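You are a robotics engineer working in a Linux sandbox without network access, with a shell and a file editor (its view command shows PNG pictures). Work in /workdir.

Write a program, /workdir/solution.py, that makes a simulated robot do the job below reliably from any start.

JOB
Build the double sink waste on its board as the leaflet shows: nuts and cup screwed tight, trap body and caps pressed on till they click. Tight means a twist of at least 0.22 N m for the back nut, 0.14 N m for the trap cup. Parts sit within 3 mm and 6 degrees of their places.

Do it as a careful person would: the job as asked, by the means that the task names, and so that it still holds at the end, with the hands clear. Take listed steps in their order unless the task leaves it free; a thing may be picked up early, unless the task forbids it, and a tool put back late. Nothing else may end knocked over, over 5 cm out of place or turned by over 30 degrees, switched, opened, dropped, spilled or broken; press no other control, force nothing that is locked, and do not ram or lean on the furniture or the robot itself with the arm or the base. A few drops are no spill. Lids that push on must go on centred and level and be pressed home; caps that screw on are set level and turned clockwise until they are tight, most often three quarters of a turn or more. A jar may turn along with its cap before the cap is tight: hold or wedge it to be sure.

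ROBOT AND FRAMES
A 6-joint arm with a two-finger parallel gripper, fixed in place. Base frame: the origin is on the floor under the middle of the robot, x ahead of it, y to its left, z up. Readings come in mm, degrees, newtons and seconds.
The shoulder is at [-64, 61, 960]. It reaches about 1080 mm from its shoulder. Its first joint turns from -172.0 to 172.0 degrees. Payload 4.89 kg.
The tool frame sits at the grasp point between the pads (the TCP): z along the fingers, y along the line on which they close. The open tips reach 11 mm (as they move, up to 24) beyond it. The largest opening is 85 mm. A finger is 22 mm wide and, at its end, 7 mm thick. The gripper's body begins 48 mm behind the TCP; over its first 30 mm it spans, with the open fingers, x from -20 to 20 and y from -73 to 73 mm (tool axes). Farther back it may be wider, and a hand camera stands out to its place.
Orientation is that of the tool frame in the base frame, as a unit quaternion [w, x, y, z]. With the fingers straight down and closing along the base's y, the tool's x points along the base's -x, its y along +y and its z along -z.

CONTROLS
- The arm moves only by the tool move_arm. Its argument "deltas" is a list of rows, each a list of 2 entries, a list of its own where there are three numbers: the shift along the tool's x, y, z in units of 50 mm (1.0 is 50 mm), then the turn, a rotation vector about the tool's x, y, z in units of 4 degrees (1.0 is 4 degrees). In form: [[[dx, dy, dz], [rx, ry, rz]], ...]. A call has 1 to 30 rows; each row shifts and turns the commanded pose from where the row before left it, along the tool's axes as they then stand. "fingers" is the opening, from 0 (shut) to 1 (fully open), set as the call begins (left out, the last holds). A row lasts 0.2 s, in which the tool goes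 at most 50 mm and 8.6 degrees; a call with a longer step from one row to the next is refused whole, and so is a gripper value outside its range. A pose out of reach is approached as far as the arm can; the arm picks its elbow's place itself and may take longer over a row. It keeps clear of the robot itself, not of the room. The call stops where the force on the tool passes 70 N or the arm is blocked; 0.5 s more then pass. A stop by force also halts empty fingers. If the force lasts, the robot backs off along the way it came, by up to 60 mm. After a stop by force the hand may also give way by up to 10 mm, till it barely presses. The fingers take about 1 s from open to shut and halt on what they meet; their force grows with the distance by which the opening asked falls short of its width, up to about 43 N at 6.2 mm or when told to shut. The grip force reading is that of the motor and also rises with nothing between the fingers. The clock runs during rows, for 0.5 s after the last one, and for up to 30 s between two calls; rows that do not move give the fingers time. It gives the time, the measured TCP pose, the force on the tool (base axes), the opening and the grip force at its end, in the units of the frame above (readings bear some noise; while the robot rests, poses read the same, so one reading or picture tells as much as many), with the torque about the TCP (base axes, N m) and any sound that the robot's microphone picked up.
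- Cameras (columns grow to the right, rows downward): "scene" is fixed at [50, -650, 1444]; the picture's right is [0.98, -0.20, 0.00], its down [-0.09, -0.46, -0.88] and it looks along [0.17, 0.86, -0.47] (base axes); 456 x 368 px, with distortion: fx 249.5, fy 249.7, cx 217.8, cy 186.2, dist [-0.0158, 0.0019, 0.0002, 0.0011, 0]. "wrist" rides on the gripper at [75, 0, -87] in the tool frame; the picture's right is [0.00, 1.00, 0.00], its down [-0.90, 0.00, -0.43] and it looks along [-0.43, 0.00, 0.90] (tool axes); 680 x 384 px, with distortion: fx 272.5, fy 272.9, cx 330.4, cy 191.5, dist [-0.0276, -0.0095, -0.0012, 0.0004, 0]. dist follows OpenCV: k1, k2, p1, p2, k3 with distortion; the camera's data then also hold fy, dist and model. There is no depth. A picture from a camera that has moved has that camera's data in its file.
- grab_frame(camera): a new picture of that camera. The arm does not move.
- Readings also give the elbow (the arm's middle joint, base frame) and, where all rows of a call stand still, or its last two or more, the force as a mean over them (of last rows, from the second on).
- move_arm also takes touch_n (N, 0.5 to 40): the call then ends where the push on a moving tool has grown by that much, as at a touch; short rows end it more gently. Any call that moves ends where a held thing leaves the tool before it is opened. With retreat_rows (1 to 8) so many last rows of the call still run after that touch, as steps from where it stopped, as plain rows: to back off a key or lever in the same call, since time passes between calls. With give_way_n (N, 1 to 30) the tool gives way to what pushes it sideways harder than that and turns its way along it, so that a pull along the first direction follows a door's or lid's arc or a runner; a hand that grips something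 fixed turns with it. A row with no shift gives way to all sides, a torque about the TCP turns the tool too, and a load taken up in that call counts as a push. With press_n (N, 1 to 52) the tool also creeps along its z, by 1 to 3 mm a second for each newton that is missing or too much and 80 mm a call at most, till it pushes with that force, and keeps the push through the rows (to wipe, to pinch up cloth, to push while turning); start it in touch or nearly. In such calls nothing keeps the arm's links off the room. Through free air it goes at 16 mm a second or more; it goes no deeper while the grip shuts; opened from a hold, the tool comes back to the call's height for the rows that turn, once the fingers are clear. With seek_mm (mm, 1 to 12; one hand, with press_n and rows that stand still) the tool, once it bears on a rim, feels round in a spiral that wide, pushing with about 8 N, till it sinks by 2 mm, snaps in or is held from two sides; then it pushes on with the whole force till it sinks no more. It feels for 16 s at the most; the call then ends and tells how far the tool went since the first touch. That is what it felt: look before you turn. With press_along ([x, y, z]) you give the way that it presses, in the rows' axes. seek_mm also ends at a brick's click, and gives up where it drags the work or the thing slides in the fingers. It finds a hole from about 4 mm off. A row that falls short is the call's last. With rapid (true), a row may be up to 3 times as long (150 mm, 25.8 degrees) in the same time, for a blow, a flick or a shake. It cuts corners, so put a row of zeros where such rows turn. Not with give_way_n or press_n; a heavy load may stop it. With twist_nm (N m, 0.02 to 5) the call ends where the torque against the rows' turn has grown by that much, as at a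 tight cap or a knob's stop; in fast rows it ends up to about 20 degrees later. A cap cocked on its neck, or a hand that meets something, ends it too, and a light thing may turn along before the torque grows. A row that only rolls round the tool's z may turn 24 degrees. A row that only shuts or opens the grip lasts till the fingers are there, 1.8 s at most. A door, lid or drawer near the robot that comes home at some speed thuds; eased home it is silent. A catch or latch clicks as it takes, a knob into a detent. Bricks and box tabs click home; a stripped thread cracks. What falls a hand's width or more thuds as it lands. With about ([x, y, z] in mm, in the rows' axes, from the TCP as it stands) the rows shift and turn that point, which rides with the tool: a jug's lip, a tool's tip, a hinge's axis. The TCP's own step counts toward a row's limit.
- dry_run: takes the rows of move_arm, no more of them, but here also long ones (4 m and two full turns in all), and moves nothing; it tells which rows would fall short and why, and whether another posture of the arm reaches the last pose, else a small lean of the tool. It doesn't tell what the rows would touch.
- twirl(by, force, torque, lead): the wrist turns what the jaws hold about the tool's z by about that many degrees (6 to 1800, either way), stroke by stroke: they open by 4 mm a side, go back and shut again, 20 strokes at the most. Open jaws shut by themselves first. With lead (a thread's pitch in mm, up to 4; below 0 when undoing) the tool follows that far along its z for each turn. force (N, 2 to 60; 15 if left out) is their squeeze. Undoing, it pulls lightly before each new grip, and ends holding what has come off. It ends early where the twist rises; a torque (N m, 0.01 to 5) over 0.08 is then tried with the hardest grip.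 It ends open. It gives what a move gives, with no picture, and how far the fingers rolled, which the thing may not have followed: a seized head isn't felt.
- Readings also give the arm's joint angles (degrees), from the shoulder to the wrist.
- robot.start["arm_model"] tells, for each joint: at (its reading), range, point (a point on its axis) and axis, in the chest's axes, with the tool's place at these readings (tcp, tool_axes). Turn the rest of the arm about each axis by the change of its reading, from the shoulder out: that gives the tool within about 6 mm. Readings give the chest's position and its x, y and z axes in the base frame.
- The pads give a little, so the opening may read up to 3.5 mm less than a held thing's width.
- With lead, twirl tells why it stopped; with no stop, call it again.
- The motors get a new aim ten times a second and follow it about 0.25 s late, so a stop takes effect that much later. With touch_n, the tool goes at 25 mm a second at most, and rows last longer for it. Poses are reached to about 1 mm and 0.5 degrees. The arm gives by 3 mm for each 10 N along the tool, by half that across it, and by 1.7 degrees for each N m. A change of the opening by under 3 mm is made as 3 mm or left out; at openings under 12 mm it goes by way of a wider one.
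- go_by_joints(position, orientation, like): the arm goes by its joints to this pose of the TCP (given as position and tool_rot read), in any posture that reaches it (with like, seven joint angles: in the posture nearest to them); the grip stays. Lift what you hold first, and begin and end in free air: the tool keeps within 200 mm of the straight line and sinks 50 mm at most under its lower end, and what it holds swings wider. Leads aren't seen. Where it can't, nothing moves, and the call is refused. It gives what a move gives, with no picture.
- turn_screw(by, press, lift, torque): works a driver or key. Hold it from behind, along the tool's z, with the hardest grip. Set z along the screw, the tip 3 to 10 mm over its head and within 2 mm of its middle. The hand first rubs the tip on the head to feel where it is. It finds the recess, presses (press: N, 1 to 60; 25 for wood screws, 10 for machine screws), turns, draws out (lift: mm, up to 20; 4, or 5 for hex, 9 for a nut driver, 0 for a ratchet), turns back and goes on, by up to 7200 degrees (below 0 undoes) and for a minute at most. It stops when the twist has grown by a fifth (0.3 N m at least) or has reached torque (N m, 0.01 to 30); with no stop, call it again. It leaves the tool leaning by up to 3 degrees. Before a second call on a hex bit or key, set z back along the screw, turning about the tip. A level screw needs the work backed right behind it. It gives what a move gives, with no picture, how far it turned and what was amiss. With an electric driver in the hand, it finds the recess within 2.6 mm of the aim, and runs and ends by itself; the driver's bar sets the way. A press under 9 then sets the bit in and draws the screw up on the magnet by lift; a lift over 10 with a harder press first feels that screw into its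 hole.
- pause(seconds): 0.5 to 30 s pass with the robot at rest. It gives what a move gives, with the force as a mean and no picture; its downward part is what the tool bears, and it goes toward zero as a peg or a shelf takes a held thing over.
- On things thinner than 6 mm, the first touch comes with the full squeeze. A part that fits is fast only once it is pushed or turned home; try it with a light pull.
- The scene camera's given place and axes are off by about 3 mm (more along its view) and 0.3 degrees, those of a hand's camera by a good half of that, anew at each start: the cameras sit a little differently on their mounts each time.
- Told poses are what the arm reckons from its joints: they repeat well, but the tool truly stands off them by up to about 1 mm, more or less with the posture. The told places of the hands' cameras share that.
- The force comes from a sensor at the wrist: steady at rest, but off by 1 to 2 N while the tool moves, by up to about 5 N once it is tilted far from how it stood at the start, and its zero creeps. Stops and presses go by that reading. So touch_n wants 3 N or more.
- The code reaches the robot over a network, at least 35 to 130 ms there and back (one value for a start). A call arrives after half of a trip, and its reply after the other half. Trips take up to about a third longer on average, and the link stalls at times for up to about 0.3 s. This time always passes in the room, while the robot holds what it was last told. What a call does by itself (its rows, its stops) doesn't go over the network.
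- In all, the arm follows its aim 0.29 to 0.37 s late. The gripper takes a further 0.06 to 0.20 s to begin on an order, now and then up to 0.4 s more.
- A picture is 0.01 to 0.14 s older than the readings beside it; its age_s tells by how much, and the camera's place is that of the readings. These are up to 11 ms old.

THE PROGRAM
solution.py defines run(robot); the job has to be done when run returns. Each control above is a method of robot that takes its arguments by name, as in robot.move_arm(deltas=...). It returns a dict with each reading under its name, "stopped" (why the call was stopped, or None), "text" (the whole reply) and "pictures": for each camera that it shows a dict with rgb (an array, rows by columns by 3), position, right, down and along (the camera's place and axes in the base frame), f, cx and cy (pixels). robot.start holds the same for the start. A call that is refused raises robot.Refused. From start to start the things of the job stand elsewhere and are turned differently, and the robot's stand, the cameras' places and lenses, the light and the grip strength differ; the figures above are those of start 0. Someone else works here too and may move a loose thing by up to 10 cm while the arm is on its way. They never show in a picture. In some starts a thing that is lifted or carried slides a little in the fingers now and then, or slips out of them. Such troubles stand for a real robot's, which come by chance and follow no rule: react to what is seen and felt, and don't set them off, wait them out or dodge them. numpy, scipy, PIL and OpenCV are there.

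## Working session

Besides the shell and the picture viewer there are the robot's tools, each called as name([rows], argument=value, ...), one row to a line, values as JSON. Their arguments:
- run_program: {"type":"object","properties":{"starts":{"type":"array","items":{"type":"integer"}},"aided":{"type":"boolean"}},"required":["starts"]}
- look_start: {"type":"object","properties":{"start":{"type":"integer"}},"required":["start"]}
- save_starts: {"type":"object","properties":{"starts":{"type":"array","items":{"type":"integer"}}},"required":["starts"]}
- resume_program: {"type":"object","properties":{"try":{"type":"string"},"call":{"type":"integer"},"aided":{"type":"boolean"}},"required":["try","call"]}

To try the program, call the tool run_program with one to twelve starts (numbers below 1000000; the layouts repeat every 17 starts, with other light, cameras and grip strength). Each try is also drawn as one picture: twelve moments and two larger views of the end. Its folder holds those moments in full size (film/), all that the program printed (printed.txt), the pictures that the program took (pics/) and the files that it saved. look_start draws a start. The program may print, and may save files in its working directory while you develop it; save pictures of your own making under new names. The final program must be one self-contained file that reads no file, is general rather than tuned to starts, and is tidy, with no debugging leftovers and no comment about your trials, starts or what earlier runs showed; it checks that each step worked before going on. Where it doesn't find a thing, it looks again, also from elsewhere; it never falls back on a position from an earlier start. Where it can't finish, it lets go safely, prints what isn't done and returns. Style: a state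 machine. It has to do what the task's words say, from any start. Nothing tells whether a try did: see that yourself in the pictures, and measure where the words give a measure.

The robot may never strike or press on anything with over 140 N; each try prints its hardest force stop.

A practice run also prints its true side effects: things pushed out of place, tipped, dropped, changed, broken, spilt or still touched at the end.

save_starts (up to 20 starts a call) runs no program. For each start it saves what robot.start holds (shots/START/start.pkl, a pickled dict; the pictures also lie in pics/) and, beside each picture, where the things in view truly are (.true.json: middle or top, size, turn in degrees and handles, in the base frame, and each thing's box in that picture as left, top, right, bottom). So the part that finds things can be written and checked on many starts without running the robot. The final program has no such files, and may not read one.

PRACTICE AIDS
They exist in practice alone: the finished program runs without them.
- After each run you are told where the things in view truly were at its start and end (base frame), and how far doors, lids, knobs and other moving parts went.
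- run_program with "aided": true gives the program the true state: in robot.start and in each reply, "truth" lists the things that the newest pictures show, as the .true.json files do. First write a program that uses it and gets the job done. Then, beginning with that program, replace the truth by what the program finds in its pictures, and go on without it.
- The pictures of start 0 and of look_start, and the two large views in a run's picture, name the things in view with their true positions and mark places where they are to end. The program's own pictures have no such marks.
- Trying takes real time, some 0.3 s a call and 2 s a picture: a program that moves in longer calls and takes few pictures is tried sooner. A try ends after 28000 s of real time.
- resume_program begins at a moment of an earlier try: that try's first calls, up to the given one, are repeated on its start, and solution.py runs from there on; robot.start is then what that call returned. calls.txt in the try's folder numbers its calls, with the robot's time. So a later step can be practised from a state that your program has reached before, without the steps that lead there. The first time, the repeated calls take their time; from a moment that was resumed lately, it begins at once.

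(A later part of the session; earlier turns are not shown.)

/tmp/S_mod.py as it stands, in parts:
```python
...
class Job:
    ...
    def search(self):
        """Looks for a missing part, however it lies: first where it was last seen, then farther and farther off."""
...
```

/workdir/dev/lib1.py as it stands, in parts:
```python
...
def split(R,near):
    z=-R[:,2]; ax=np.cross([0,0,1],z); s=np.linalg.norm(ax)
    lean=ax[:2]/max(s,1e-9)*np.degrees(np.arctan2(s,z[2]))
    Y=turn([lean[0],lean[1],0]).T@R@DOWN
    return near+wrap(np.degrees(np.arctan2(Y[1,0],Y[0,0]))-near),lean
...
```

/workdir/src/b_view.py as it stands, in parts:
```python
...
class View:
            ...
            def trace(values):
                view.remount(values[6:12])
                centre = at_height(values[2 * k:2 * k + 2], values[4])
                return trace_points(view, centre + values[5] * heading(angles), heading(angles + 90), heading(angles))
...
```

View /workdir/runs/046_start113/film.png

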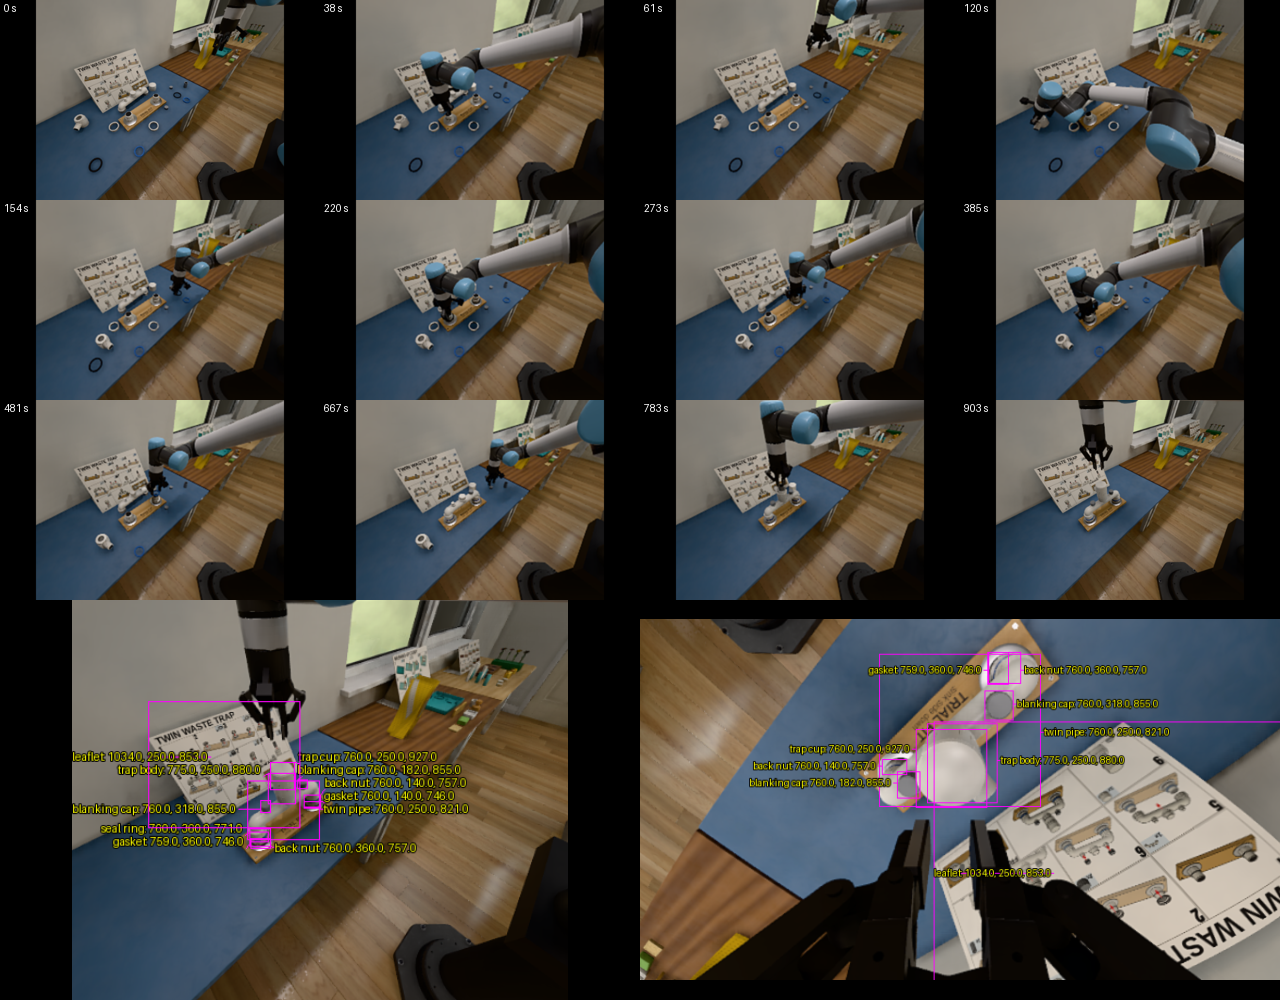

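```bash
cd /workdir && cat > /tmp/a2.py <<'P'
import glob,re,sys,collections,numpy as np
C=[];N=[];bad=[];low=collections.defaultdict(list)
for f in sorted(sum((glob.glob(f'runs/{r}_*/trace.txt') for r in ('039','042','044','045','046')),[])):
    L=open(f).read().split('\n'); blocks=[]; 
    for l in L:
        if l.startswith('== '): blocks.append((l,[]))
        elif blocks: blocks[-1][1].append(l)
    for h,b in blocks:
        st=h.split()[1]
        if st=='screw':
            mz=[(float(re.search(r'Mz (\S+)',l).group(1)),float(re.search(r' y(\S+) l',l).group(1))) for l in b if ' Mz ' in l]
            (C if 'cup' in h else N).append((max(mz)[0],f[5:18],mz[-9:-2]))
        if st=='pick':
            s=[float(l.split()[-1]) for l in b if l.startswith('   fit')]
            if any('not where' in l or 'moved' in l for l in b): bad.append((h.split()[3],s))
            elif len(s)==2: low[h.split()[2]].append(s)
print('cup',sorted(c[0] for c in C)); print('nut',sorted(c[0] for c in N)[::6],max(N)[0])
for c in sorted(C)[-3:]+sorted(C)[20:21]+sorted(N)[-1:]: print(c)
print(bad)
for k in('twin','gasket'): a=np.array(low[k]); print(k,np.sort(a[:,0])[:6],np.sort(a[:,1])[:6])
P
python /tmp/a2.py; grep -l "crack" runs/*/trace.txt runs/*/printed.txt 2>/dev/null | head
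```

```text
cup [0.1, 0.34, 0.34, 0.38, 0.4, 0.41, 0.42, 0.45, 0.46, 0.47, 0.49, 0.5, 0.52, 0.52, 0.55, 0.55, 0.55, 0.55, 0.56, 0.57, 0.59, 0.6, 0.65, 0.66, 0.73, 0.73, 0.75, 0.77, 0.81, 0.83, 0.84, 0.85, 0.88, 0.88, 0.9, 0.92, 0.94, 0.95, 0.96, 0.96, 0.96, 0.99, 1.02, 1.03, 1.04, 1.2]
nut [0.49, 0.5, 0.51, 0.52, 0.52, 0.53, 0.54, 0.55, 0.56, 0.59, 0.62, 0.65, 0.66, 0.67, 0.68, 0.72] 0.83
(1.03, '042_start84/t', [(0.22, -26.1), (0.23, -27.9), (0.28, -30.1), (0.27, -31.9), (0.26, -34.0), (0.28, -36.1), (1.03, -36.3)])
(1.04, '045_start98/t', [(0.22, -23.9), (0.24, -26.1), (0.28, -27.9), (0.28, -29.9), (0.28, -31.7), (0.26, -34.0), (1.04, -34.6)])
(1.2, '042_start80/t', [(0.21, -19.8), (0.23, -22.0), (0.24, -23.7), (0.23, -25.9), (0.25, -27.7), (0.31, -29.8), (1.2, -30.2)])
(0.59, '045_start91/t', [(0.2, -23.8), (0.23, -26.0), (0.26, -27.7), (0.26, -30.0), (0.25, -31.8), (0.31, -33.6), (0.59, -35.2)])
(0.83, '044_start72/t', [(-0.01, 178.7), (-0.01, 178.7), (0.03, 18.6), (0.03, -40.2), (-0.19, -41.3), (0.48, -41.5), (0.83, -43.1)])
[('ring', [0.0]), ('body', [0.0]), ('body', [0.02]), ('cup', [0.0]), ('body', [0.01]), ('cup', [0.0]), ('ring', [0.0]), ('ring', [0.0]), ('ring', [0.0]), ('nut', [0.0]), ('ring', [0.0]), ('gasket', [0.0])]
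twin [0.58 0.67 0.69 0.7  0.7  0.7 ] [0.47 0.47 0.5  0.51 0.51 0.52]
gasket [0.48 0.83 0.84 0.85 0.88 0.88] [0.47 0.56 0.59 0.6  0.6  0.62]
```

```bash
cd /workdir && grep -B4 "== check \(trap cup\|back nut\)" runs/046_start107/trace.txt | cut -c1-110; cat > solution.py <<'P'
def run(robot):
    out=[]
    for k in range(14):
        o=robot.move_arm(deltas=[[[0,0,0],[0,0,0.25]]])
        out.append((round(o['joint angles'][-1],1),o['moment'][2],o.get('heard') or o['stopped'] or ''))
    print(out)
P
```

```text
 131  272.1 n30 [609.8, 140.0, 774.7] y-59.7 l0.3 F [-1.8 -0.6  3.5] Mz -0.41 g 58.5 {'press_n': 4, 'twist_nm'
 132  273.0 n1  [610.0, 140.2, 774.7] y-60.1 l0.3 F [-1.4 -0.3  0.3] Mz 0.52 g 58.5   
 133  274.3 n2  [609.9, 140.2, 774.7] y-61.2 l0.3 F [0.2 0.6 0.2] Mz 0.01 g 69.2 {'gap': 69.0}  
 134  275.3 n2  [609.6, 140.0, 798.2] y-61.1 l0.4 F [-0.1  0.4 -0.1] Mz -0.01 g 69.2   
== check back nut 
--
 179  377.2 n1  [609.7, 360.0, 775.3] y-34.8 l0.6 F [-1.9 -1.1  1. ] Mz 0.42 g 58.0   
 180  378.1 n1  [609.8, 360.0, 775.3] y-36.6 l0.6 F [-1.1 -0.9 -0.4] Mz 0.62 g 58.0   
 181  380.0 n2  [609.8, 360.0, 775.3] y-36.7 l0.6 F [ 0.   0.6 -0.4] Mz 0.0 g 68.8 {'gap': 69.0}  
 182  381.0 n2  [609.4, 359.9, 798.2] y-37.8 l0.6 F [ 0.3  0.9 -0.2] Mz -0.01 g 68.8   
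== check back nut 
--
 366  721.9 n1  [609.8, 249.7, 947.3] y-36.8 l0.1 F [-0.2  0.4 -0.2] Mz 0.24 g 58.0   
 367  722.8 n1  [609.8, 249.7, 947.3] y-38.1 l0.1 F [-0.2  0.3 -0.4] Mz 0.55 g 58.0   
 368  724.2 n2  [609.8, 249.7, 947.3] y-39.2 l0.1 F [-0.1  0.4 -0.2] Mz 0.0 g 70.0 {'gap': 69.8}  
 369  725.5 n3  [609.5, 249.6, 983.3] y-39.2 l0.1 F [ 0.2  0.3 -0.3] Mz 0.01 g 70.0   
== check trap cup 
```

```bash
cd /workdir && cat solution.py && cat dev/build.sh && wc -l src/*.py
```

```text
def run(robot):
    out=[]
    for k in range(14):
        o=robot.move_arm(deltas=[[[0,0,0],[0,0,0.25]]])
        out.append((round(o['joint angles'][-1],1),o['moment'][2],o.get('heard') or o['stopped'] or ''))
    print(out)
#!/bin/bash
cd /workdir; cat src/*.py > solution.py
if [ "$1" != final ]; then
python - <<'P' >> solution.py
import re
s=open('/workdir/src/e_job.py').read()
s=s[s.index('states: finding'):]
print('\nSTATES=',[n for n in re.findall(r'    def (\w+)\(self\)',s) if n not in ('let_go','rub_down')])
P
cat dev/hook.py >> solution.py; fi
python -c "import ast;ast.parse(open('solution.py').read())"
  254 src/a_arm.py
  202 src/b_view.py
  435 src/c_parts.py
  338 src/d_plan.py
  477 src/e_job.py
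 1706 total
```

```bash
cd /workdir && cat src/e_job.py
```

```text
# ---------------------------------------------------------------- the job

SURVEY_STOPS = ((-30, 520, 0), (0, 520, 0), (30, 520, 0), (27, 780, 10), (9, 780, 10), (-9, 780, 10), (-27, 780, 10))
MOST_SETBACKS, MOST_ROUNDS = 10, 40     # for any one step of the leaflet
FREE_TURN = 1030.0                      # that a nut or the cup runs down its thread before it may begin to bind
SLIDE = 6.5                             # by which a part may have slid down in the fingers


class Job:
    """The state machine. Each state is a method that returns the next state; None ends the run.

    find_board -> survey -> choose -> pick -> put_on -> (screw | square_outlet) -> check -> choose ... -> finish
    choose calls search for a missing part, and pick leads to set_aside for a part that has to be set down anew.
    A Setback leads to recover, and from there to take_off if the part may be on its seat.
    """

    def __init__(self, robot):
        self.robot = robot
        self.arm = Arm(robot)
        self.linkage = self.arm.linkage
        self.mount = np.zeros(6)
        self.steps = [(fit, side) for fit in LEAFLET for side in fit.sides]
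        self.setbacks = self.rounds = 0
        self.scene = self.palette = self.overview = None
        self.part = self.grip = self.sought = self.last_seen = None
        self.vain_searches = []
        self.moving_aside = False
        self.swing = self.free_turn = 0.0

    def run(self):
        state = self.find_board
        while state:
            try:
                state = state()
            except Setback as setback:
                print(f"{state.__name__}: {setback}")
                self.setbacks += 1
                state = self.recover if self.setbacks <= MOST_SETBACKS else self.finish
            except Exception as reason:     # a GiveUp, a refused call or any other fault
                print(f"{state.__name__}: {reason}")
                state = self.finish if state != self.finish else None
        for fit, _ in self.steps:
            print(f"not done: {fit.kind.name}")

    @property
    def fit(self):
        return self.steps[0][0]

    @property
    def seat(self):
        return self.scene.seat(*self.steps[0])

    # ------------------------------------------------------------ moving and looking

    def go(self, *goals, **options):
        if not self.arm.move(*goals, **options):
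            raise Setback(f"the arm did not get through: {self.arm.stopped or 'out of reach'}")

    def travel(self, goal, gap=None):
        """Goes to the goal over everything in between, setting the opening on the way."""
        arm = self.arm
        grip = self.grip if arm.holding else None
        route = self.scene.plan_route(arm.aim, goal, max(arm.gap, gap or 0), grip)
        for k, (before, pose) in enumerate(zip([arm.aim] + route, route[:-1])):
            if k == 2 or np.linalg.norm(pose.at - before.at) > 0.5:
                self.go(pose, step=30 if grip else 45, gap=gap if k == 2 else None)
        if np.linalg.norm(goal.at - route[-2].at) > 0.5:
            self.go(goal, step=10, touch_n=10)

    def lower(self, goal, touch=5, step=4):
        """Goes down to the goal, making up for the arm's slack. Tells whether something was met on the way."""
        arm = self.arm
        slack, turn = arm.aim.at - arm.pose.at, arm.aim.yaw - arm.pose.yaw
        goal = goal.moved(slack, turn)
        return not arm.move(goal.raised_to(max(goal.at[2], arm.aim.at[2] - 3)), goal, step=step, touch_n=touch)

    def rise(self, height):
        arm = self.arm
        goal = arm.aim.raised_to(arm.pose.at[2] + height)
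        while not self.linkage.can_reach(goal, 2) and goal.at[2] > arm.pose.at[2] + 5:
            goal = goal.moved(-5 * UP)
        self.go(goal, step=15)

    def look(self):
        return View(self.arm.picture(), self.arm.pose, self.arm.gap, self.mount)

    def polar(self, azimuth, radius, height, lean=0):
        at = at_height(self.linkage.hub + radius * heading(azimuth), USUAL_TABLE_HEIGHT + height)
        return Pose(at, azimuth, lean_toward(azimuth, lean))

    def look_round(self, skew=0):
        views = []
        for azimuth, radius, lean in SURVEY_STOPS:
            pose = self.polar(self.linkage.azimuth(self.scene.middle) + azimuth + skew, radius, 295, lean)
            if not views and self.scene.edge is not None:
                self.travel(pose, FULL_GAP)
            self.go(pose)
            views.append(self.look())
        return views

    def look_at(self, point, height, skew, stand_back=0.0):
        """A view of the point from this height above the table, the hand turned by skew from straight outward."""
        yaw = self.linkage.swing(point) + skew
        pose = Pose(at_height(point, self.scene.table + height) - stand_back * heading(yaw), yaw)
        self.travel(self.scene.above_all(pose), FULL_GAP)
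        return self.look()

    def masked(self, views, sought):
        """The views without the other parts, but for low rings of another colour, on which this one may lie."""
        others = [part for part in self.scene.parts(sought) if part.kind is sought.kind or part.kind.height > LOW_RING]
        return [view.without(others) for view in views]

    def inspect(self, guess):
        """Looks at a part from all sides, to tell how it lies. None if there is no such part."""
        height = guess.kind.height + 105
        views = [self.look_at(guess.centre, height, skew, height / 2) for skew in range(-150, 151, 60)]
        middle = at_height(guess.centre, self.scene.table)
        return fit_any_way(guess.kind, self.masked(views, guess), self.palette, middle)

    def locate(self, part):
        """Puts right the place of a part that lies under the hand. Tells how far off it was."""
        sighting = fit_part(part, self.masked([self.look()], part), self.palette)
        shift = apart(sighting.part.centre, part.centre)
        if sighting.share < 0.42 or shift > 9:
            raise Setback(f"the {part.kind.name} is not where it was")
        part.foot, part.yaw = sighting.part.foot, sighting.part.yaw
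        return shift

    def feel_top(self, pose, top, gap, doubt=5.0):
        """Height of what the fingertips land on near this top; None if there is nothing."""
        arm, pose = self.arm, pose.raised_to(top + tip_reach(gap))
        self.go(pose.raised_to(arm.aim.at[2]), gap=gap)
        if not (self.lower(pose.moved(doubt * UP), step=5) or self.lower(pose.moved(-doubt * UP), 4, 2)):
            return None
        return arm.pose.at[2] - tip_reach(gap)

    # ------------------------------------------------------------ states: finding things

    def find_board(self):
        """Looks down on the table from one place after another, till the two wastes are seen."""
        arm, linkage = self.arm, self.linkage
        start = linkage.azimuth(arm.pose.at)
        table = table_direction(self.robot.start["pictures"], linkage.hub)
        stops = [(skew, radius) for skew in (0, -15, 15, -35, 35, -60, 60, -90, 90) for radius in (720, 620)]
        self.go(arm.aim.raised_to(USUAL_TABLE_HEIGHT + 380), gap=FULL_GAP)
        for skew, radius in stops:
            azimuth = np.clip((start if table is None else table) + skew, -150, 150)
            here, reach = linkage.azimuth(arm.aim.at), apart(arm.aim.at, linkage.hub)
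            self.go(*[self.polar(here + share * (azimuth - here), reach + share * (radius - reach), 380)
                      for share in np.linspace(0, 1, 2 + int(abs(azimuth - here) / 20))])
            self.overview = self.look()
            tops = spot_wastes(self.overview)
            if tops is not None and self.measure_board(tops):
                return self.survey
        raise GiveUp("the board is not to be seen")

    def measure_board(self, tops):
        """Looks at both wastes from close by and from three sides, then feels their height."""
        back, views = Scene(self.linkage, tops).back, []
        overhead = self.linkage.within_reach(Pose(tops.mean(0) + 230 * UP, back))
        self.go(overhead)
        for point, height, turn in ((tops.mean(0), 110, 0), (tops[0], 70, 0), (tops[0], 70, -120), (tops[1], 70, -120),
                                    (tops[1], 70, 0), (tops[1], 70, 120), (tops[0], 70, 120), (tops[0], 70, 0)):
            self.go(Pose(point + height * UP, back + turn))
            views.append(self.look())
        tops, self.mount, share = calibrate(views, tops)
        rim = None
        if share > 0.7 and abs(apart(*tops) - WASTE_SPACING) < 3:
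            rim = self.feel_top(Pose(tops[0], back + 90), tops[0][2], 26, doubt=14)
        self.rise(100)
        self.go(overhead, gap=FULL_GAP)
        if rim is None:
            self.mount = np.zeros(6)
            return False
        self.mount[2] = tops[0][2] - 0.5 - rim
        tops[:, 2] = rim
        self.scene = Scene(self.linkage, tops)
        self.overview.remount(self.mount)
        return True

    def survey(self):
        """Finds the leaflet, the table's edge and the loose parts."""
        scene = self.scene
        views = self.look_round() + [self.overview]
        bare_board = np.array([scene.point(0, side, BOARD_HEIGHT) for side in range(-45, 46, 3)])
        self.palette = Palette(views, self.overview, bare_board)
        scene.leaflet = find_leaflet(views, self.palette, scene.middle, scene.back)
        scene.edge = find_table_edge(views, self.palette, scene.middle)
        for kind in KINDS:
            model = Part(kind, scene.middle)
            for sighting in find_parts([model], self.masked(views, model), self.palette, 560, scene.is_open):
                if not scene.missing(kind):
                    break
                if sighting.share < 0.85 or kind is BODY:
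                    close = [self.look_at(sighting.part.foot, kind.height + 100, skew) for skew in (-45, 45)]
                    sighting = fit_part(sighting.part, self.masked(close, model), self.palette)
                if sighting.share > 0.6:
                    scene.loose.append(sighting.part)
        return self.choose

    def search(self):
        """Looks for a missing part, however it lies: first where it was last seen, then farther and farther off."""
        scene, kind = self.scene, self.sought
        last_seen, self.last_seen = self.last_seen, None
        for attempt, skew in enumerate((0, 7, -14, 14)):
            if attempt == 0 and last_seen is not None:
                middle, half_width = at_height(last_seen, scene.table), 220
                views = [self.look_at(middle, 240, turn) for turn in (-90, 0, 90)]
            else:
                middle, half_width = scene.middle, 640
                views = self.look_round(skew - 3 * self.vain_searches.count(kind))
            models = resting_models(kind, middle)
            sightings = find_parts(models, self.masked(views, models[0]), self.palette, half_width, scene.is_open)
            for sighting in sightings[:2]:
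                part = self.inspect(sighting.part)
                if part and scene.is_open(part):
                    scene.loose.append(part)
                    return self.choose
        self.vain_searches.append(kind)
        return self.choose

    # ------------------------------------------------------------ states: building

    def choose(self):
        """Takes up a part that is toppled, in the way or too far off, else the one for the leaflet's next step."""
        scene = self.scene
        self.part = self.grip = None
        if not self.steps:
            return self.finish
        self.rounds += 1
        if self.rounds > MOST_ROUNDS:
            raise GiveUp("the job does not get any further")
        for kind in KINDS:
            if scene.missing(kind) and self.vain_searches.count(kind) < (2 if kind is self.fit.kind else 1):
                self.sought = kind
                return self.search
        awkward = scene.awkward_parts()
        wanted = [part for part in scene.loose if part.kind is self.fit.kind and scene.plain_grip(part)]
        if not awkward and not wanted:
            raise GiveUp(f"there is no {self.fit.kind.name} that the hand can get at")
        self.moving_aside = bool(awkward)
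        self.part = min(awkward or wanted, key=lambda part: apart(part.foot, self.linkage.hub))
        return self.pick

    def pick(self):
        """Takes the chosen part, after two looks from above that tell whether it is still there."""
        scene, part, kind = self.scene, self.part, self.part.kind
        plan = None if self.moving_aside else scene.plain_grip(part, self.seat)
        if not plan:
            self.moving_aside = True
            plan = scene.any_grip(part)
        if not plan:
            raise GiveUp(f"there is no way to grip the {kind.name}")
        yaw, lean, self.swing = plan
        self.last_seen, planned_for = part.centre, part.yaw
        self.travel(hover(grip_pose(part, yaw, lean), part), part.width(yaw) + ROOM_ROUND_PART)
        if part.upright:
            self.locate(part)
        pose = grip_pose(part, yaw + (part.yaw - planned_for) * (kind is PIPE), lean)
        self.go_round_part(pose)
        if part.upright and self.locate(part) > 3:
            raise Setback(f"the {kind.name} has moved")
        self.take_hold(pose)
        scene.loose.remove(part)
        self.rise(25)
        return self.set_aside if self.moving_aside else self.put_on

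    def go_round_part(self, pose):
        """Lowers the open fingers round the part, from just above it."""
        self.go(hover(pose, self.part).moved(-10 * UP))
        if self.lower(pose, 6 + np.linalg.norm(pose.lean) / 10, 5):
            self.scene.failed_yaws.append(pose.yaw)
            raise Setback(f"the fingers met something on their way down to the {self.part.kind.name}")

    def take_hold(self, pose):
        arm, part, kind = self.arm, self.part, self.part.kind
        arm.set_gap(0)
        if abs(arm.gap - part.width(pose.yaw)) > (3 if part.upright else 5):
            self.scene.failed_yaws.append(pose.yaw)
            raise Setback(f"the grip on the {kind.name} is {arm.gap} mm wide")
        across = arm.axes[:, 1]
        part.foot = part.foot + across * ((arm.pose.at - grip_pose(part, arm.pose.yaw).at) @ across)
        self.grip = Grip(part, Pose(arm.pose.at, arm.pose.yaw, pose.lean))
        arm.holding = True

    def let_go(self):
        kind = self.part.kind
        self.arm.set_gap(self.grip.width + (9 if self.part.by_wall else ROOM_ROUND_PART - 2))
        self.rise(kind.height - kind.grip_level + 12)

    def set_aside(self):
        """Puts the held part on a free place. A toppled one is swung toward upright, and then looked at anew."""
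        arm, scene = self.arm, self.scene
        grip = self.grip.swung(self.swing, scene.table)
        for _ in range(4):
            pose = scene.plan_spot(grip)
            if pose is None:
                break
            self.travel(self.linkage.within_reach(pose.moved(PIPE.height * UP)))
            touch = 5 + np.linalg.norm(pose.lean) / 20
            if self.lower(pose.moved(15 * UP), touch + 1, 5) or self.lower(pose.moved(-8 * UP), touch, 3):
                if arm.pose.at[2] > pose.at[2] + 7:
                    scene.mark_blocked(grip.part_at(arm.pose))
                    self.rise(25)
                    continue
            part = grip.part_at(arm.pose)
            self.last_seen = part.centre
            self.let_go()
            if self.part.upright:
                scene.loose.append(Part(part.kind, at_height(part.foot, scene.table), part.yaw))
            return self.choose
        raise GiveUp("there is no free place on the table")

    def put_on(self):
        """Lowers the held part onto its seat. If it hangs, it is pushed; if it stays on a rim, it feels its way in."""
        arm, scene, fit, seat = self.arm, self.scene, self.fit, self.seat
        home = self.grip.pose_for(seat.foot, scene.plan_turn(self.grip, seat))
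        rest = home.moved((fit.rest - fit.home) * UP)
        self.travel(home.moved((fit.entry - fit.home + 20) * UP))
        self.go(home.moved((fit.entry - fit.home + 10) * UP), step=5)
        arm.clicked = False
        self.lower(rest.moved((0 if fit.kind is GASKET else -4) * UP), 5, 3)
        if fit.kind is not GASKET and arm.pose.at[2] > rest.at[2] + 2.5:
            arm.move(*[arm.aim] * 25, press_n=8)
            if arm.pose.at[2] > rest.at[2] + SLIDE:
                arm.move(*[arm.aim] * 3, press_n=8, seek_mm=4)
        if arm.pose.at[2] > rest.at[2] + SLIDE:
            self.rise(fit.entry - fit.rest + 15)
            raise Setback(f"the {fit.kind.name} does not go on")
        if fit.torque:
            self.free_turn = FREE_TURN
            return self.screw
        self.let_go()
        return self.square_outlet if fit.kind is BODY else self.check

    def square_outlet(self):
        """Looks whether the trap body's outlet points to the board's back, and turns it while it is still loose."""
        arm, seat = self.arm, self.seat
        body = Part(BODY, seat.foot + (self.fit.rest - self.fit.home) * UP, seat.yaw)
        for _ in range(4):
            views = []
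            for skew in (100, -100):
                self.go(Pose(body.foot + 125 * UP, seat.yaw + skew), gap=FULL_GAP)
                views.append(self.look())
            sighting = fit_part(body, self.masked(views, body), self.palette, plan=1, height=1)
            error = wrap(sighting.part.yaw - seat.yaw)
            if sighting.share < 0.4:
                break
            if abs(error) < 2.5:
                return self.check
            self.go(hover(grip_pose(body, seat.yaw + error / 2), body), gap=BODY.width + ROOM_ROUND_PART)
            self.lower(grip_pose(body, seat.yaw + error / 2))
            arm.set_gap(0)
            self.go(arm.aim.moved(turn=-error), turn=4)
            self.let_go()
        raise Setback("the outlet does not point to the back")

    def screw(self):
        """Turns the part clockwise, stroke by stroke, till it is tight."""
        arm, fit, seat = self.arm, self.fit, self.seat
        yaws = self.scene.yaws_at(seat.foot)
        first = grip_pose(Part(fit.kind, seat.foot + 1.5 * UP), yaws[-1])
        for _ in range(8):
            arm.set_gap(fit.kind.width + 11)
            self.go(Pose(first.at, arm.aim.yaw))
            self.go(arm.aim.moved(turn=first.yaw - arm.aim.yaw), turn=20)
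            slack = arm.twist
            arm.set_gap(0)
            if abs(arm.gap - fit.kind.width) > 2.5:
                raise Setback(f"the grip on the {fit.kind.name} is {arm.gap} mm wide")
            brisk = np.clip(self.free_turn, 0, arm.aim.yaw - yaws[3])
            self.free_turn -= brisk
            if all(arm.move(Pose(arm.aim.at, yaw), turn=pace, press_n=4, twist_nm=0.12)
                   for yaw, pace in ((arm.aim.yaw - brisk, 8), (yaws[3], 2)) if arm.aim.yaw - yaw > 2):
                continue
            last_yaw = max(arm.aim.yaw - 40, yaws[0])
            while arm.twist - slack < fit.torque and arm.aim.yaw > last_yaw:
                arm.move(arm.aim.moved(turn=-2))
            if arm.twist - slack >= fit.torque:
                self.let_go()
                return self.check
        self.let_go()
        raise Setback(f"the {fit.kind.name} does not get tight")

    def rub_down(self, pose, turn):
        """Rubs round on a gasket that hangs askew on the thread's shoulder, so that it drops."""
        arm = self.arm
        self.feel_top(pose, self.scene.table + SHOULDER_HEIGHT, 43)
        arm.move(arm.aim.moved(turn=turn), turn=6, press_n=6)
        self.rise(self.scene.table + 110 - arm.pose.at[2])

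    def check(self):
        """Presses the part home with the fingertips, and feels whether its top is where it belongs."""
        arm, scene, fit, seat = self.arm, self.scene, self.fit, self.seat
        top = seat.foot[2] + fit.kind.height
        pose = Pose(seat.foot, arm.aim.yaw)
        way = np.sign(self.linkage.swing(seat.foot) - pose.yaw) or 1
        for attempt, turn in enumerate((0, 60, 120, 30, 90, 150)):
            if attempt and fit.kind is GASKET:
                self.rub_down(pose.moved(turn=way * turn), -way * 60)
            felt = self.feel_top(pose.moved(turn=way * turn), top, fit.feel_gap)
            there = felt is not None and felt > top - 2.5
            if there and fit.push:
                arm.move(*[arm.aim] * 10, press_n=fit.push * (1 + 0.1 * attempt))
                felt = arm.pose.at[2] - tip_reach(arm.gap)
            self.rise(max(15, scene.table + 110 - arm.pose.at[2]))
            if not there:
                break
            if felt < top + 2 and (arm.clicked or not fit.clicks):
                scene.built.append(seat)
                self.steps.pop(0)
                self.setbacks, self.rounds, self.last_seen, scene.failed_yaws = 0, 0, None, []
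                return self.choose
        raise Setback(f"the {fit.kind.name} is not home")

    def recover(self):
        """Frees the hand after a setback, and forgets where the part was."""
        arm, scene, part = self.arm, self.scene, self.part
        if arm.holding:
            return self.set_aside
        if part is None:
            self.rise(40)
            return self.choose if self.palette else self.survey if scene else self.find_board
        if part in scene.loose:
            scene.loose.remove(part)
        self.vain_searches = []
        if self.grip:
            self.last_seen = arm.pose.at
        arm.set_gap(max(arm.gap, part.width(arm.pose.yaw) + ROOM_ROUND_PART))
        self.rise(max(PIPE.height / 2, scene.table + 130 - arm.pose.at[2]))
        near_seat = self.grip and part.kind is self.fit.kind and apart(arm.pose.at, self.seat.foot) < 60
        return self.take_off if near_seat else self.choose

    def take_off(self):
        """Feels for the part on its seat. Unless a light pull finds it fast, it is taken off for a fresh start."""
        arm, scene, fit, seat, kind = self.arm, self.scene, self.fit, self.seat, self.fit.kind
        top, yaw = seat.foot[2] + kind.height, self.linkage.swing(seat.foot)
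        above = at_height(seat.foot, top + fit.entry - fit.home + 45)
        for turn in (-45, 45):
            self.travel(Pose(above, yaw + turn), fit.feel_gap)
            felt = self.feel_top(arm.aim, top, fit.feel_gap)
            self.go(arm.aim.raised_to(above[2]))
            if felt is None or felt < top - 2.5:
                return self.choose
        self.part = Part(kind, at_height(seat.foot, felt - kind.height), seat.yaw)
        self.swing = self.free_turn = 0
        plan = scene.plain_grip(self.part)
        if plan and kind is not GASKET:
            pose = grip_pose(self.part, plan[0])
            self.go(pose.raised_to(above[2]), gap=kind.width + ROOM_ROUND_PART)
            self.go_round_part(pose)
            self.take_hold(pose)
            if arm.move(arm.aim.moved((fit.entry - fit.home + 15) * UP), step=2, touch_n=12):
                return self.set_aside
            arm.clicked = True
            self.let_go()
        return self.screw if fit.torque else self.check

    def finish(self):
        """Puts down whatever is still held and takes the hand clear."""
        arm = self.arm
        try:
            if arm.holding:
                self.set_aside()
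        except Exception as reason:
            print(f"set_aside: {reason}")
            if arm.holding:
                arm.holding = False
                arm.move(arm.aim.raised_to(self.scene.table), step=5, touch_n=6)
            arm.set_gap(arm.gap + ROOM_ROUND_PART)
        arm.move(self.linkage.within_reach(arm.aim.raised_to(max(arm.aim.at[2], USUAL_TABLE_HEIGHT + 340))))
        return None


def run(robot):
    Job(robot).run()
```

resume_program(try="046_start107", call=367)

```text
start 107: the program ran to its end; ended at 735 s after 14 calls; force stops 0; side effects: waste cup is still touched; picture: runs/047_start107/film.png
truly, at the start (base frame, mm): twin pipe middle [724.0, 231.0, 766.0], turned -95.0 degrees; gasket middle [478.0, 422.0, 724.0], turned 94.0 degrees; seal ring middle [512.0, 531.0, 724.0], turned -135.0 degrees; gasket middle [645.0, -105.0, 724.0], turned -113.0 degrees; seal ring middle [471.0, 88.0, 724.0], turned 163.0 degrees; dip tube middle [490.0, 233.0, 743.0], turned 124.0 degrees; back nut middle [602.0, 537.0, 727.0], turned 73.0 degrees; blanking cap middle [446.0, 313.0, 729.0], turned -31.0 degrees; back nut middle [826.0, -60.0, 727.0], turned -135.0 degrees; blanking cap middle [691.0, 25.0, 729.0], turned -9.0 degrees; trap body middle [771.0, 553.0, 754.0], turned -97.0 degrees; trap cup middle [616.0, 7.0, 744.0], turned -133.0 degrees
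truly, at the end (base frame, mm): twin pipe middle [610.0, 250.0, 821.0], turned -90.0 degrees; gasket middle [610.0, 140.0, 746.0], turned 97.0 degrees; seal ring middle [610.0, 360.0, 771.0], turned -135.0 degrees; gasket middle [610.0, 360.0, 746.0], turned -107.0 degrees; seal ring middle [611.0, 140.0, 771.0], turned 163.0 degrees; back nut middle [610.0, 140.0, 757.0], turned 62.0 degrees; blanking cap middle [610.0, 182.0, 855.0], turned -32.0 degrees; back nut middle [610.0, 360.0, 757.0], turned -145.0 degrees; blanking cap middle [610.0, 318.0, 855.0], turned -9.0 degrees; trap body middle [625.0, 250.0, 880.0], turned -90.0 degrees; trap cup middle [610.0, 250.0, 927.0], turned -134.0 degrees; leaflet middle [884.0, 250.0, 853.0], turned -90.0 degrees
[(50.9, 0.5, ''), (51.8, 0.48, ''), (52.9, 0.51, ''), (53.4, 0.8, ''), (54.1, 0.96, ''), (54.8, 1.03, ''), (55.6, 1.11, ''), (56.7, 1.21, ''), (58.0, 1.04, ''), (58.7, 1.07, ''), (59.9, 1.08, ''), (61.3, 0.95, ''), (62.2, 0.94, ''), (63.2, 0.89, '')]
```

```bash
cd /workdir && cat src/a_arm.py && sed -n 1,140p src/c_parts.py
```

```text
"""Builds the double sink waste on its board, in the order of the leaflet.

The board and the parts are found by fitting their outlines to pictures of the wrist camera; each part is
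checked by touch once it is on. Lengths are in mm, angles in degrees, forces in N and torques in N m.
"""
import copy
from dataclasses import dataclass, field

import cv2
import numpy as np
from scipy import ndimage
from scipy.spatial.transform import Rotation

UP = np.array([0.0, 0.0, 1.0])
FULL_GAP = 85.0
STILL_ROW = [[0, 0, 0], [0, 0, 0]]


class Setback(Exception):
    """A step went wrong in a way that another attempt may mend."""


class Slipped(Setback):
    """The held part has left the fingers."""


class GiveUp(Exception):
    """The job cannot go on."""


# ---------------------------------------------------------------- geometry

def rotation(vector):
    return Rotation.from_rotvec(np.asarray(vector, float), degrees=True).as_matrix()


def heading(angle):
    """Level unit vector at this angle from the base's x."""
    angle = np.radians(angle)
    return np.stack([np.cos(angle), np.sin(angle), 0 * angle], -1)


def bearing(vector):
    return np.degrees(np.arctan2(vector[1], vector[0]))


def wrap(angle):
    return (angle + 180) % 360 - 180


def unit(vector):
    return vector / np.maximum(np.linalg.norm(vector, axis=-1, keepdims=True), 1e-9)


def at_height(point, z):
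    return np.array([point[0], point[1], z], float)


def apart(a, b):
    """Distance on the plan."""
    return float(np.hypot(a[0] - b[0], a[1] - b[1]))


def plan_gaps(these, those):
    """Room on the plan between each of these discs and each of those, all given as rows of x, y, z and radius."""
    return np.linalg.norm(these[:, None, :2] - those[:, :2], axis=-1) - these[:, None, 3] - those[:, 3]


def tip_reach(gap):
    """How far the fingertips stand beyond the TCP at this opening."""
    return np.sqrt(57.15 ** 2 - (gap / 2 - 5) ** 2) - 32.3


def lean_toward(direction, angle):
    """The lean that swings the fingers from straight down toward a direction."""
    return angle * heading(direction - 90)


@dataclass
class Pose:
    """A tool pose: straight down, turned by yaw (not wrapped), then leant by a rotation vector."""
    at: np.ndarray
    yaw: float
    lean: np.ndarray = field(default_factory=lambda: np.zeros(3))

    @property
    def axes(self):
        return rotation(self.lean) @ rotation(self.yaw * UP) @ np.diag([-1.0, 1.0, -1.0])

    def moved(self, shift=0.0, turn=0.0):
        return Pose(self.at + shift, self.yaw + turn, self.lean)

    def placed(self, at):
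        return Pose(np.array(at, float), self.yaw, self.lean)

    def raised_to(self, z):
        return self.placed(at_height(self.at, z))

    def toward(self, other, share):
        return Pose(self.at + share * (other.at - self.at), self.yaw + share * (other.yaw - self.yaw),
                    self.lean + share * (other.lean - self.lean))


# ---------------------------------------------------------------- the arm

class Linkage:
    """The arm's dimensions: what it can reach, and where its links then are."""
    ROLL_LIMIT = 170.0

    def __init__(self, start):
        model = start["arm_model"]
        point, axis = np.array(model["point"]), np.array(model["axis"])
        self.hub = np.array(start["chest position"]) + point[0]
        self.upper_arm = np.linalg.norm(np.cross(point[3] - point[1], axis[1]))
        self.forearm = np.linalg.norm(np.cross(point[4] - point[3], axis[1]))
        self.side_step = (point[5] - point[0]) @ axis[1]
        self.wrist = abs((point[6] - point[5]) @ axis[5])
        self.hand = (np.array(model["tcp"]) - point[5]) @ axis[6]

    def azimuth(self, point):
        return bearing(point - self.hub)

    def swing(self, point):
        """Angle of the first joint that puts the wrist over this point."""
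        return self.azimuth(point) - np.degrees(np.arcsin(min(1.0, self.side_step / apart(point, self.hub))))

    def _wrist(self, pose):
        axes = pose.axes
        centre = pose.at - self.hand * axes[:, 2]
        side = heading(self.swing(centre) + 90)
        ahead = unit(np.cross(axes[:, 2], side))
        roll = np.degrees(np.arctan2(ahead @ axes[:, 1], -ahead @ axes[:, 0]))
        nominal = self.swing(centre) - pose.yaw
        knuckle = centre - self.wrist * ahead
        return centre, knuckle, knuckle - self.side_step * side, nominal + wrap(roll - nominal)

    def spare_reach(self, pose):
        return self.upper_arm + self.forearm - np.linalg.norm(self._wrist(pose)[2] - self.hub)

    def can_reach(self, pose, margin=6.0):
        return self.spare_reach(pose) >= margin and abs(self._wrist(pose)[3]) <= self.ROLL_LIMIT

    def within_reach(self, pose, margin=6.0):
        """The pose, drawn in toward the robot as far as is needed."""
        while self.spare_reach(pose) < margin and apart(pose.at, self.hub) > 350:
            pose = pose.moved(-2 * heading(self.azimuth(pose.at)))
        return pose

    def balls(self, pose, gap):
        """Balls (x, y, z, radius) that cover the hand, its camera, the wrist and the forearm."""
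        half, tip = gap / 2, tip_reach(gap)
        hand = [(0, 0, -63, 20), (0, 0, -115, 42), (0, 0, -170, 45), (75, 0, -100, 20)]
        for side in (-1, 1):
            hand += [(x, side * (half + 4), tip - back, 4.5) for x in (-7, 0, 7) for back in (4, 14)]
            hand += [(0, side * (half + 8), tip - 24, 10), (0, side * (half + 17), tip - 48, 14),
                     (0, side * 27, -63, 20), (0, side * 53, -63, 20), (75, side * 40, -100, 20)]
        hand = np.array(hand, float)
        hand[:, :3] = pose.at + hand[:, :3] @ pose.axes.T
        centre, knuckle, end, _ = self._wrist(pose)
        links = [(*centre, 58), (*knuckle, 58)]
        links += [(*(knuckle + share * (end - knuckle)), 66) for share in (0.5, 1.0)]
        links += [(*(end + share * (self.hub - end)), 58) for share in (0.07, 0.14, 0.21)]
        return np.vstack([hand, links])


class Arm:
    """Absolute moves made of the robot's relative rows, which act on the commanded pose."""

    def __init__(self, robot):
        self.robot = robot
        self.linkage = Linkage(robot.start)
        self.holding = self.clicked = False
        self._read(robot.start)
        self.aim = self.pose

    def _read(self, reply):
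        w, x, y, z = reply["tool_rot"]
        self.axes = Rotation.from_quat([x, y, z, w]).as_matrix()
        swing = np.cross(self.axes[:, 2], UP)
        lean = unit(swing) * np.degrees(np.arctan2(np.linalg.norm(swing), -self.axes[2, 2]))
        nominal = reply["joint angles"][0] - reply["joint angles"][-1]
        yaw = nominal + wrap(bearing(-rotation(-lean) @ self.axes[:, 0]) - nominal)
        self.pose = Pose(np.array(reply["position"], float), yaw, lean)
        self.force = np.array(reply.get("mean force", reply["force"]), float)
        self.twist = reply["moment"][2]
        self.gap = reply["finger_gap"]
        self.stopped = reply["stopped"] or ""
        self.fell_short = any(key.startswith("out of reach") for key in reply)
        self._listen(reply)

    def _listen(self, reply):
        self.clicked = self.clicked or any(word in str(reply.get("heard", "")) for word in ("snap", "click"))

    def _send(self, rows, gap=None, **options):
        if gap is not None:
            options["fingers"] = float(np.clip(gap / FULL_GAP, 0, 1))
        self._read(self.robot.move_arm(deltas=rows, **options))
        if self.holding and ("left the tool" in self.stopped or self.gap < 2):
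            self.holding = False
            self.aim = self.pose
            raise Slipped("the part slipped out of the fingers")

    def move(self, *goals, step=45.0, turn=8.0, **options):
        """Goes through the goals in straight lines. Tells whether it came to the end unstopped."""
        path = [self.aim]
        for goal in goals:
            start = path[-1]
            angle = abs(goal.yaw - start.yaw) + np.linalg.norm(goal.lean - start.lean)
            count = int(max(1, np.ceil(np.linalg.norm(goal.at - start.at) / step), np.ceil(angle / turn)))
            path += [start.toward(goal, (k + 1) / count) for k in range(count)]
        for first in range(0, len(path) - 1, 30):
            leg = path[first:first + 31]
            rows = [[(a.axes.T @ (b.at - a.at) / 50).tolist(),
                     (Rotation.from_matrix(a.axes.T @ b.axes).as_rotvec(degrees=True) / 4).tolist()]
                    for a, b in zip(leg, leg[1:])]
            self._send(rows, **options)
            if "left the tool" in self.stopped:
                self.aim = self.pose
                return self.move(goals[-1], step=step, turn=turn, **options)
            if self.stopped or self.fell_short:
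                self._aim_after_stop(leg[0], leg[-1])
                return False
            self.aim = leg[-1]
        if "seek_mm" in options:
            self.aim = self.pose
        self._trim_aim("press_n" in options)
        return True

    def _aim_after_stop(self, start, end):
        line = end.at - start.at
        if "row's line" in self.stopped and line @ line > 0.01:
            self.aim = start.toward(end, np.clip((self.pose.at - start.at) @ line / (line @ line), 0, 1))
        else:
            self.aim = self.pose

    def _trim_aim(self, pressed):
        """Keeps the reckoned aim from drifting away from the robot's own."""
        if pressed:
            self.aim = self.aim.raised_to(self.pose.at[2] - 0.5 * self.force[2])
        elif np.linalg.norm(self.force) < 2 + np.linalg.norm(self.pose.lean) / 15:
            far = np.linalg.norm(self.pose.at - self.aim.at) > 1.6
            self.aim = self.aim.toward(self.pose, 0.2)
            if far:
                self.aim = self.aim.placed(self.pose.at)

    def set_gap(self, gap):
        self.holding = self.holding and gap == 0
        self._send([STILL_ROW] * 2, gap=gap)

    def picture(self):
        reply = self.robot.grab_frame(camera="wrist")
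        self._listen(reply)
        return reply["pictures"]["wrist"]


# ---------------------------------------------------------------- the parts

@dataclass(frozen=True)
class Rod:
    """A cylinder in a part's frame, whose origin is under the part's axis. With no length it is a ball."""
    start: tuple
    end: tuple
    radius: float
    bore: float = 0.0

    def holds(self, points):
        """Which of these points lie in the rod's material."""
        span, offset = np.subtract(self.end, self.start), points - self.start
        along = offset @ unit(span)
        radius = np.linalg.norm(offset - along[..., None] * unit(span), axis=-1)
        return (radius <= self.radius) & (radius >= self.bore) & (along >= 0) & (along <= np.linalg.norm(span))

    def pierced(self, eye, points):
        """Which sight lines from the eye through these points pass through the rod."""
        start, span, rays = np.array(self.start), np.subtract(self.end, self.start), points - eye
        if not span.any():
            return np.linalg.norm(np.cross(start - eye, unit(rays)), axis=1) < self.radius - 0.05
        axis = unit(span)
        ends = np.sort(np.outer([(start - eye) @ axis, (start + span - eye) @ axis], 1 / (rays @ axis + 1e-9)), 0)
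        offset, across = np.cross(eye - start, axis), np.cross(rays, axis)
        nearest = np.clip(-(across @ offset) / ((across ** 2).sum(1) + 1e-9), *ends)
        return np.linalg.norm(offset + nearest[:, None] * across, axis=1) < self.radius - 0.05

    def outline(self, eye, spacing):
        """Rows of point, tangent and outward direction along the outline that the eye sees."""
        start, end = np.array(self.start, float), np.array(self.end, float)
        ball = self.start == self.end
        axis = unit(eye - start if ball else end - start)
        second = unit(np.cross(axis, (1, 0, 0) if ball else eye - start))
        first = np.cross(second, axis)
        distance, rows = (eye - start) @ first, []
        for radius, way in ((self.radius, 1), (self.bore, -1)):
            angles = np.linspace(0, 2 * np.pi, int(2 * np.pi * radius / spacing), endpoint=False)[:, None]
            radial = np.cos(angles) * first + np.sin(angles) * second
            if ball:
                sine = radius / np.linalg.norm(eye - start)
                rim = start + radius * (sine * axis + np.sqrt(max(0, 1 - sine ** 2)) * radial)
                return np.stack([rim, np.cross(axis, radial), radial], 1)
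            wall_seen = way * (distance * np.cos(angles[:, 0]) - radius) > 0
            for centre, face in ((start, -axis), (end, axis)):
                edge = radial[wall_seen != ((eye - centre) @ face > 0)]
                rows.append(np.stack([centre + radius * edge, np.cross(axis, edge), way * edge], 1))
        if distance > self.radius:
            line = np.linspace(start, end, int(np.linalg.norm(end - start) / spacing) + 2)[1:-1]
            for angle in np.arccos(self.radius / distance) * np.array([-1, 1]):
                radial = np.cos(angle) * first + np.sin(angle) * second
                rows.append(np.stack(np.broadcast_arrays(line + self.radius * radial, axis, radial), 1))
        return np.concatenate(rows)


def post(radius, low, high, x=0.0, **options):
    return Rod((x, 0, low), (x, 0, high), radius, **options)


@dataclass(frozen=True)
class Kind:
    """A kind of part. It is gripped where it is width across, with the fingertips at grip_level."""
    name: str
    count: int
    colour: str
    rods: tuple
    height: float
    radius: float
    width: float
    grip_level: float
    period: float = 0.0         # the turn after which it is the same again; 0 if it is round
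    wall: float = 0.0           # of a ring: the radius at which the fingers can take it by its wall
    blind: bool = False         # shut at its top and open at its foot
    top: tuple = ()             # colour and rods of its top, where that shows better than the whole
    falls: tuple = ((90, 0),)   # tilt and spin of the other ways in which it comes to rest


def pipe_half(side):
    elbow = [post(20.3, z, z, side * x) for x, z in ((95, 46), (102.5, 44), (108, 38.5), (110, 31))]
    return (post(25.3, 2, 23.3, side * 110), post(8.9, 60, 84.5, side * 68), *elbow)


WALL_WIDTH = 7.5
GASKET = Kind("gasket", 2, "black", (post(29.8, 0, 7.7, bore=23.5),), 8, 29, WALL_WIDTH, 2.0, wall=25, falls=())
NUT = Kind("back nut", 2, "white", (post(29.5, 2, 14.7, bore=23.3),), 15, 29, 57.5, 4.0, wall=25)
SEAL = Kind("seal ring", 2, "blue", (post(26, 0, 7.9, bore=20.1),), 8, 26, 51, 2.0, wall=21.5, falls=())
CAP = Kind("blanking cap", 2, "white", (post(13.5, 0.5, 17.2),), 18, 13.5, 27, 4.0,
           blind=True, top=("grey", (post(13.5, 16.9, 17.2),)))
TUBE = Kind("dip tube", 1, "white", (post(14.2, 0, 46),), 46, 14, 28, 32.0,
            top=("hollow", (post(14.2, 45.8, 46.1, bore=11),)))
CUP = Kind("trap cup", 1, "white", (post(29.1, 1.5, 45.5), post(25.5, 45.5, 49)), 49, 29, 58.3, 25.0, blind=True)
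BODY = Kind("trap body", 1, "white",
            (post(28.9, 24, 56.5), post(26, 1.3, 24), post(25.1, 56.5, 68.3), Rod((20, 0, 41.5), (57.3, 0, 41.5), 15)),
            68, 29, 49.5, 59.0, period=360, falls=((90, -14), (90, 194), (180, 0)))
PIPE = Kind("twin pipe", 1, "white",
            (Rod((-95, 0, 46), (95, 0, 46), 20.3), post(19.2, 60, 91), *pipe_half(-1), *pipe_half(1)),
            92, 25, 39, 75.0, period=180, falls=((95, 0),))
KINDS = (PIPE, BODY, CUP, GASKET, SEAL, NUT, CAP, TUBE)
WASTE = Kind("waste", 2, "white", (post(42, 18, 22), post(23, 22, 47), post(19.5, 47, 75)), 75, 42, 39, 60.0)
BOARD_LENGTH, BOARD_DEPTH, BOARD_HEIGHT = 330.0, 104.0, 18.0


@dataclass(eq=False)
class Part:
    """A part at its place: its frame is tipped by a rotation, turned by yaw and set at foot."""
    kind: Kind
    foot: np.ndarray
    yaw: float = 0.0
    tipped: np.ndarray = field(default_factory=lambda: np.eye(3))

    @property
    def axes(self):
        return rotation(self.yaw * UP) @ self.tipped

    @property
    def tilt(self):
        return np.degrees(np.arccos(np.clip(self.tipped[2, 2], -1, 1)))

    @property
    def upright(self):
        return self.tilt < 2

    @property
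    def centre(self):
        return self.to_base(self.kind.height / 2 * UP)

    @property
    def looks(self):
        """The colour and the rods by which it is known in a picture."""
        return self.kind.top if self.upright and self.kind.top else (self.kind.colour, self.kind.rods)

    @property
    def by_wall(self):
        """Whether it is taken by its wall: the soft gasket always, another ring where it leans on something."""
        return self.kind is GASKET or (self.kind.wall > 0 and not self.upright and self.tilt < 55)

    def end_on(self, yaw):
        """Whether a hand at this yaw would close on its two ends."""
        return abs(self.axes[:, 2] @ heading(yaw + 90)) > 0.83
```

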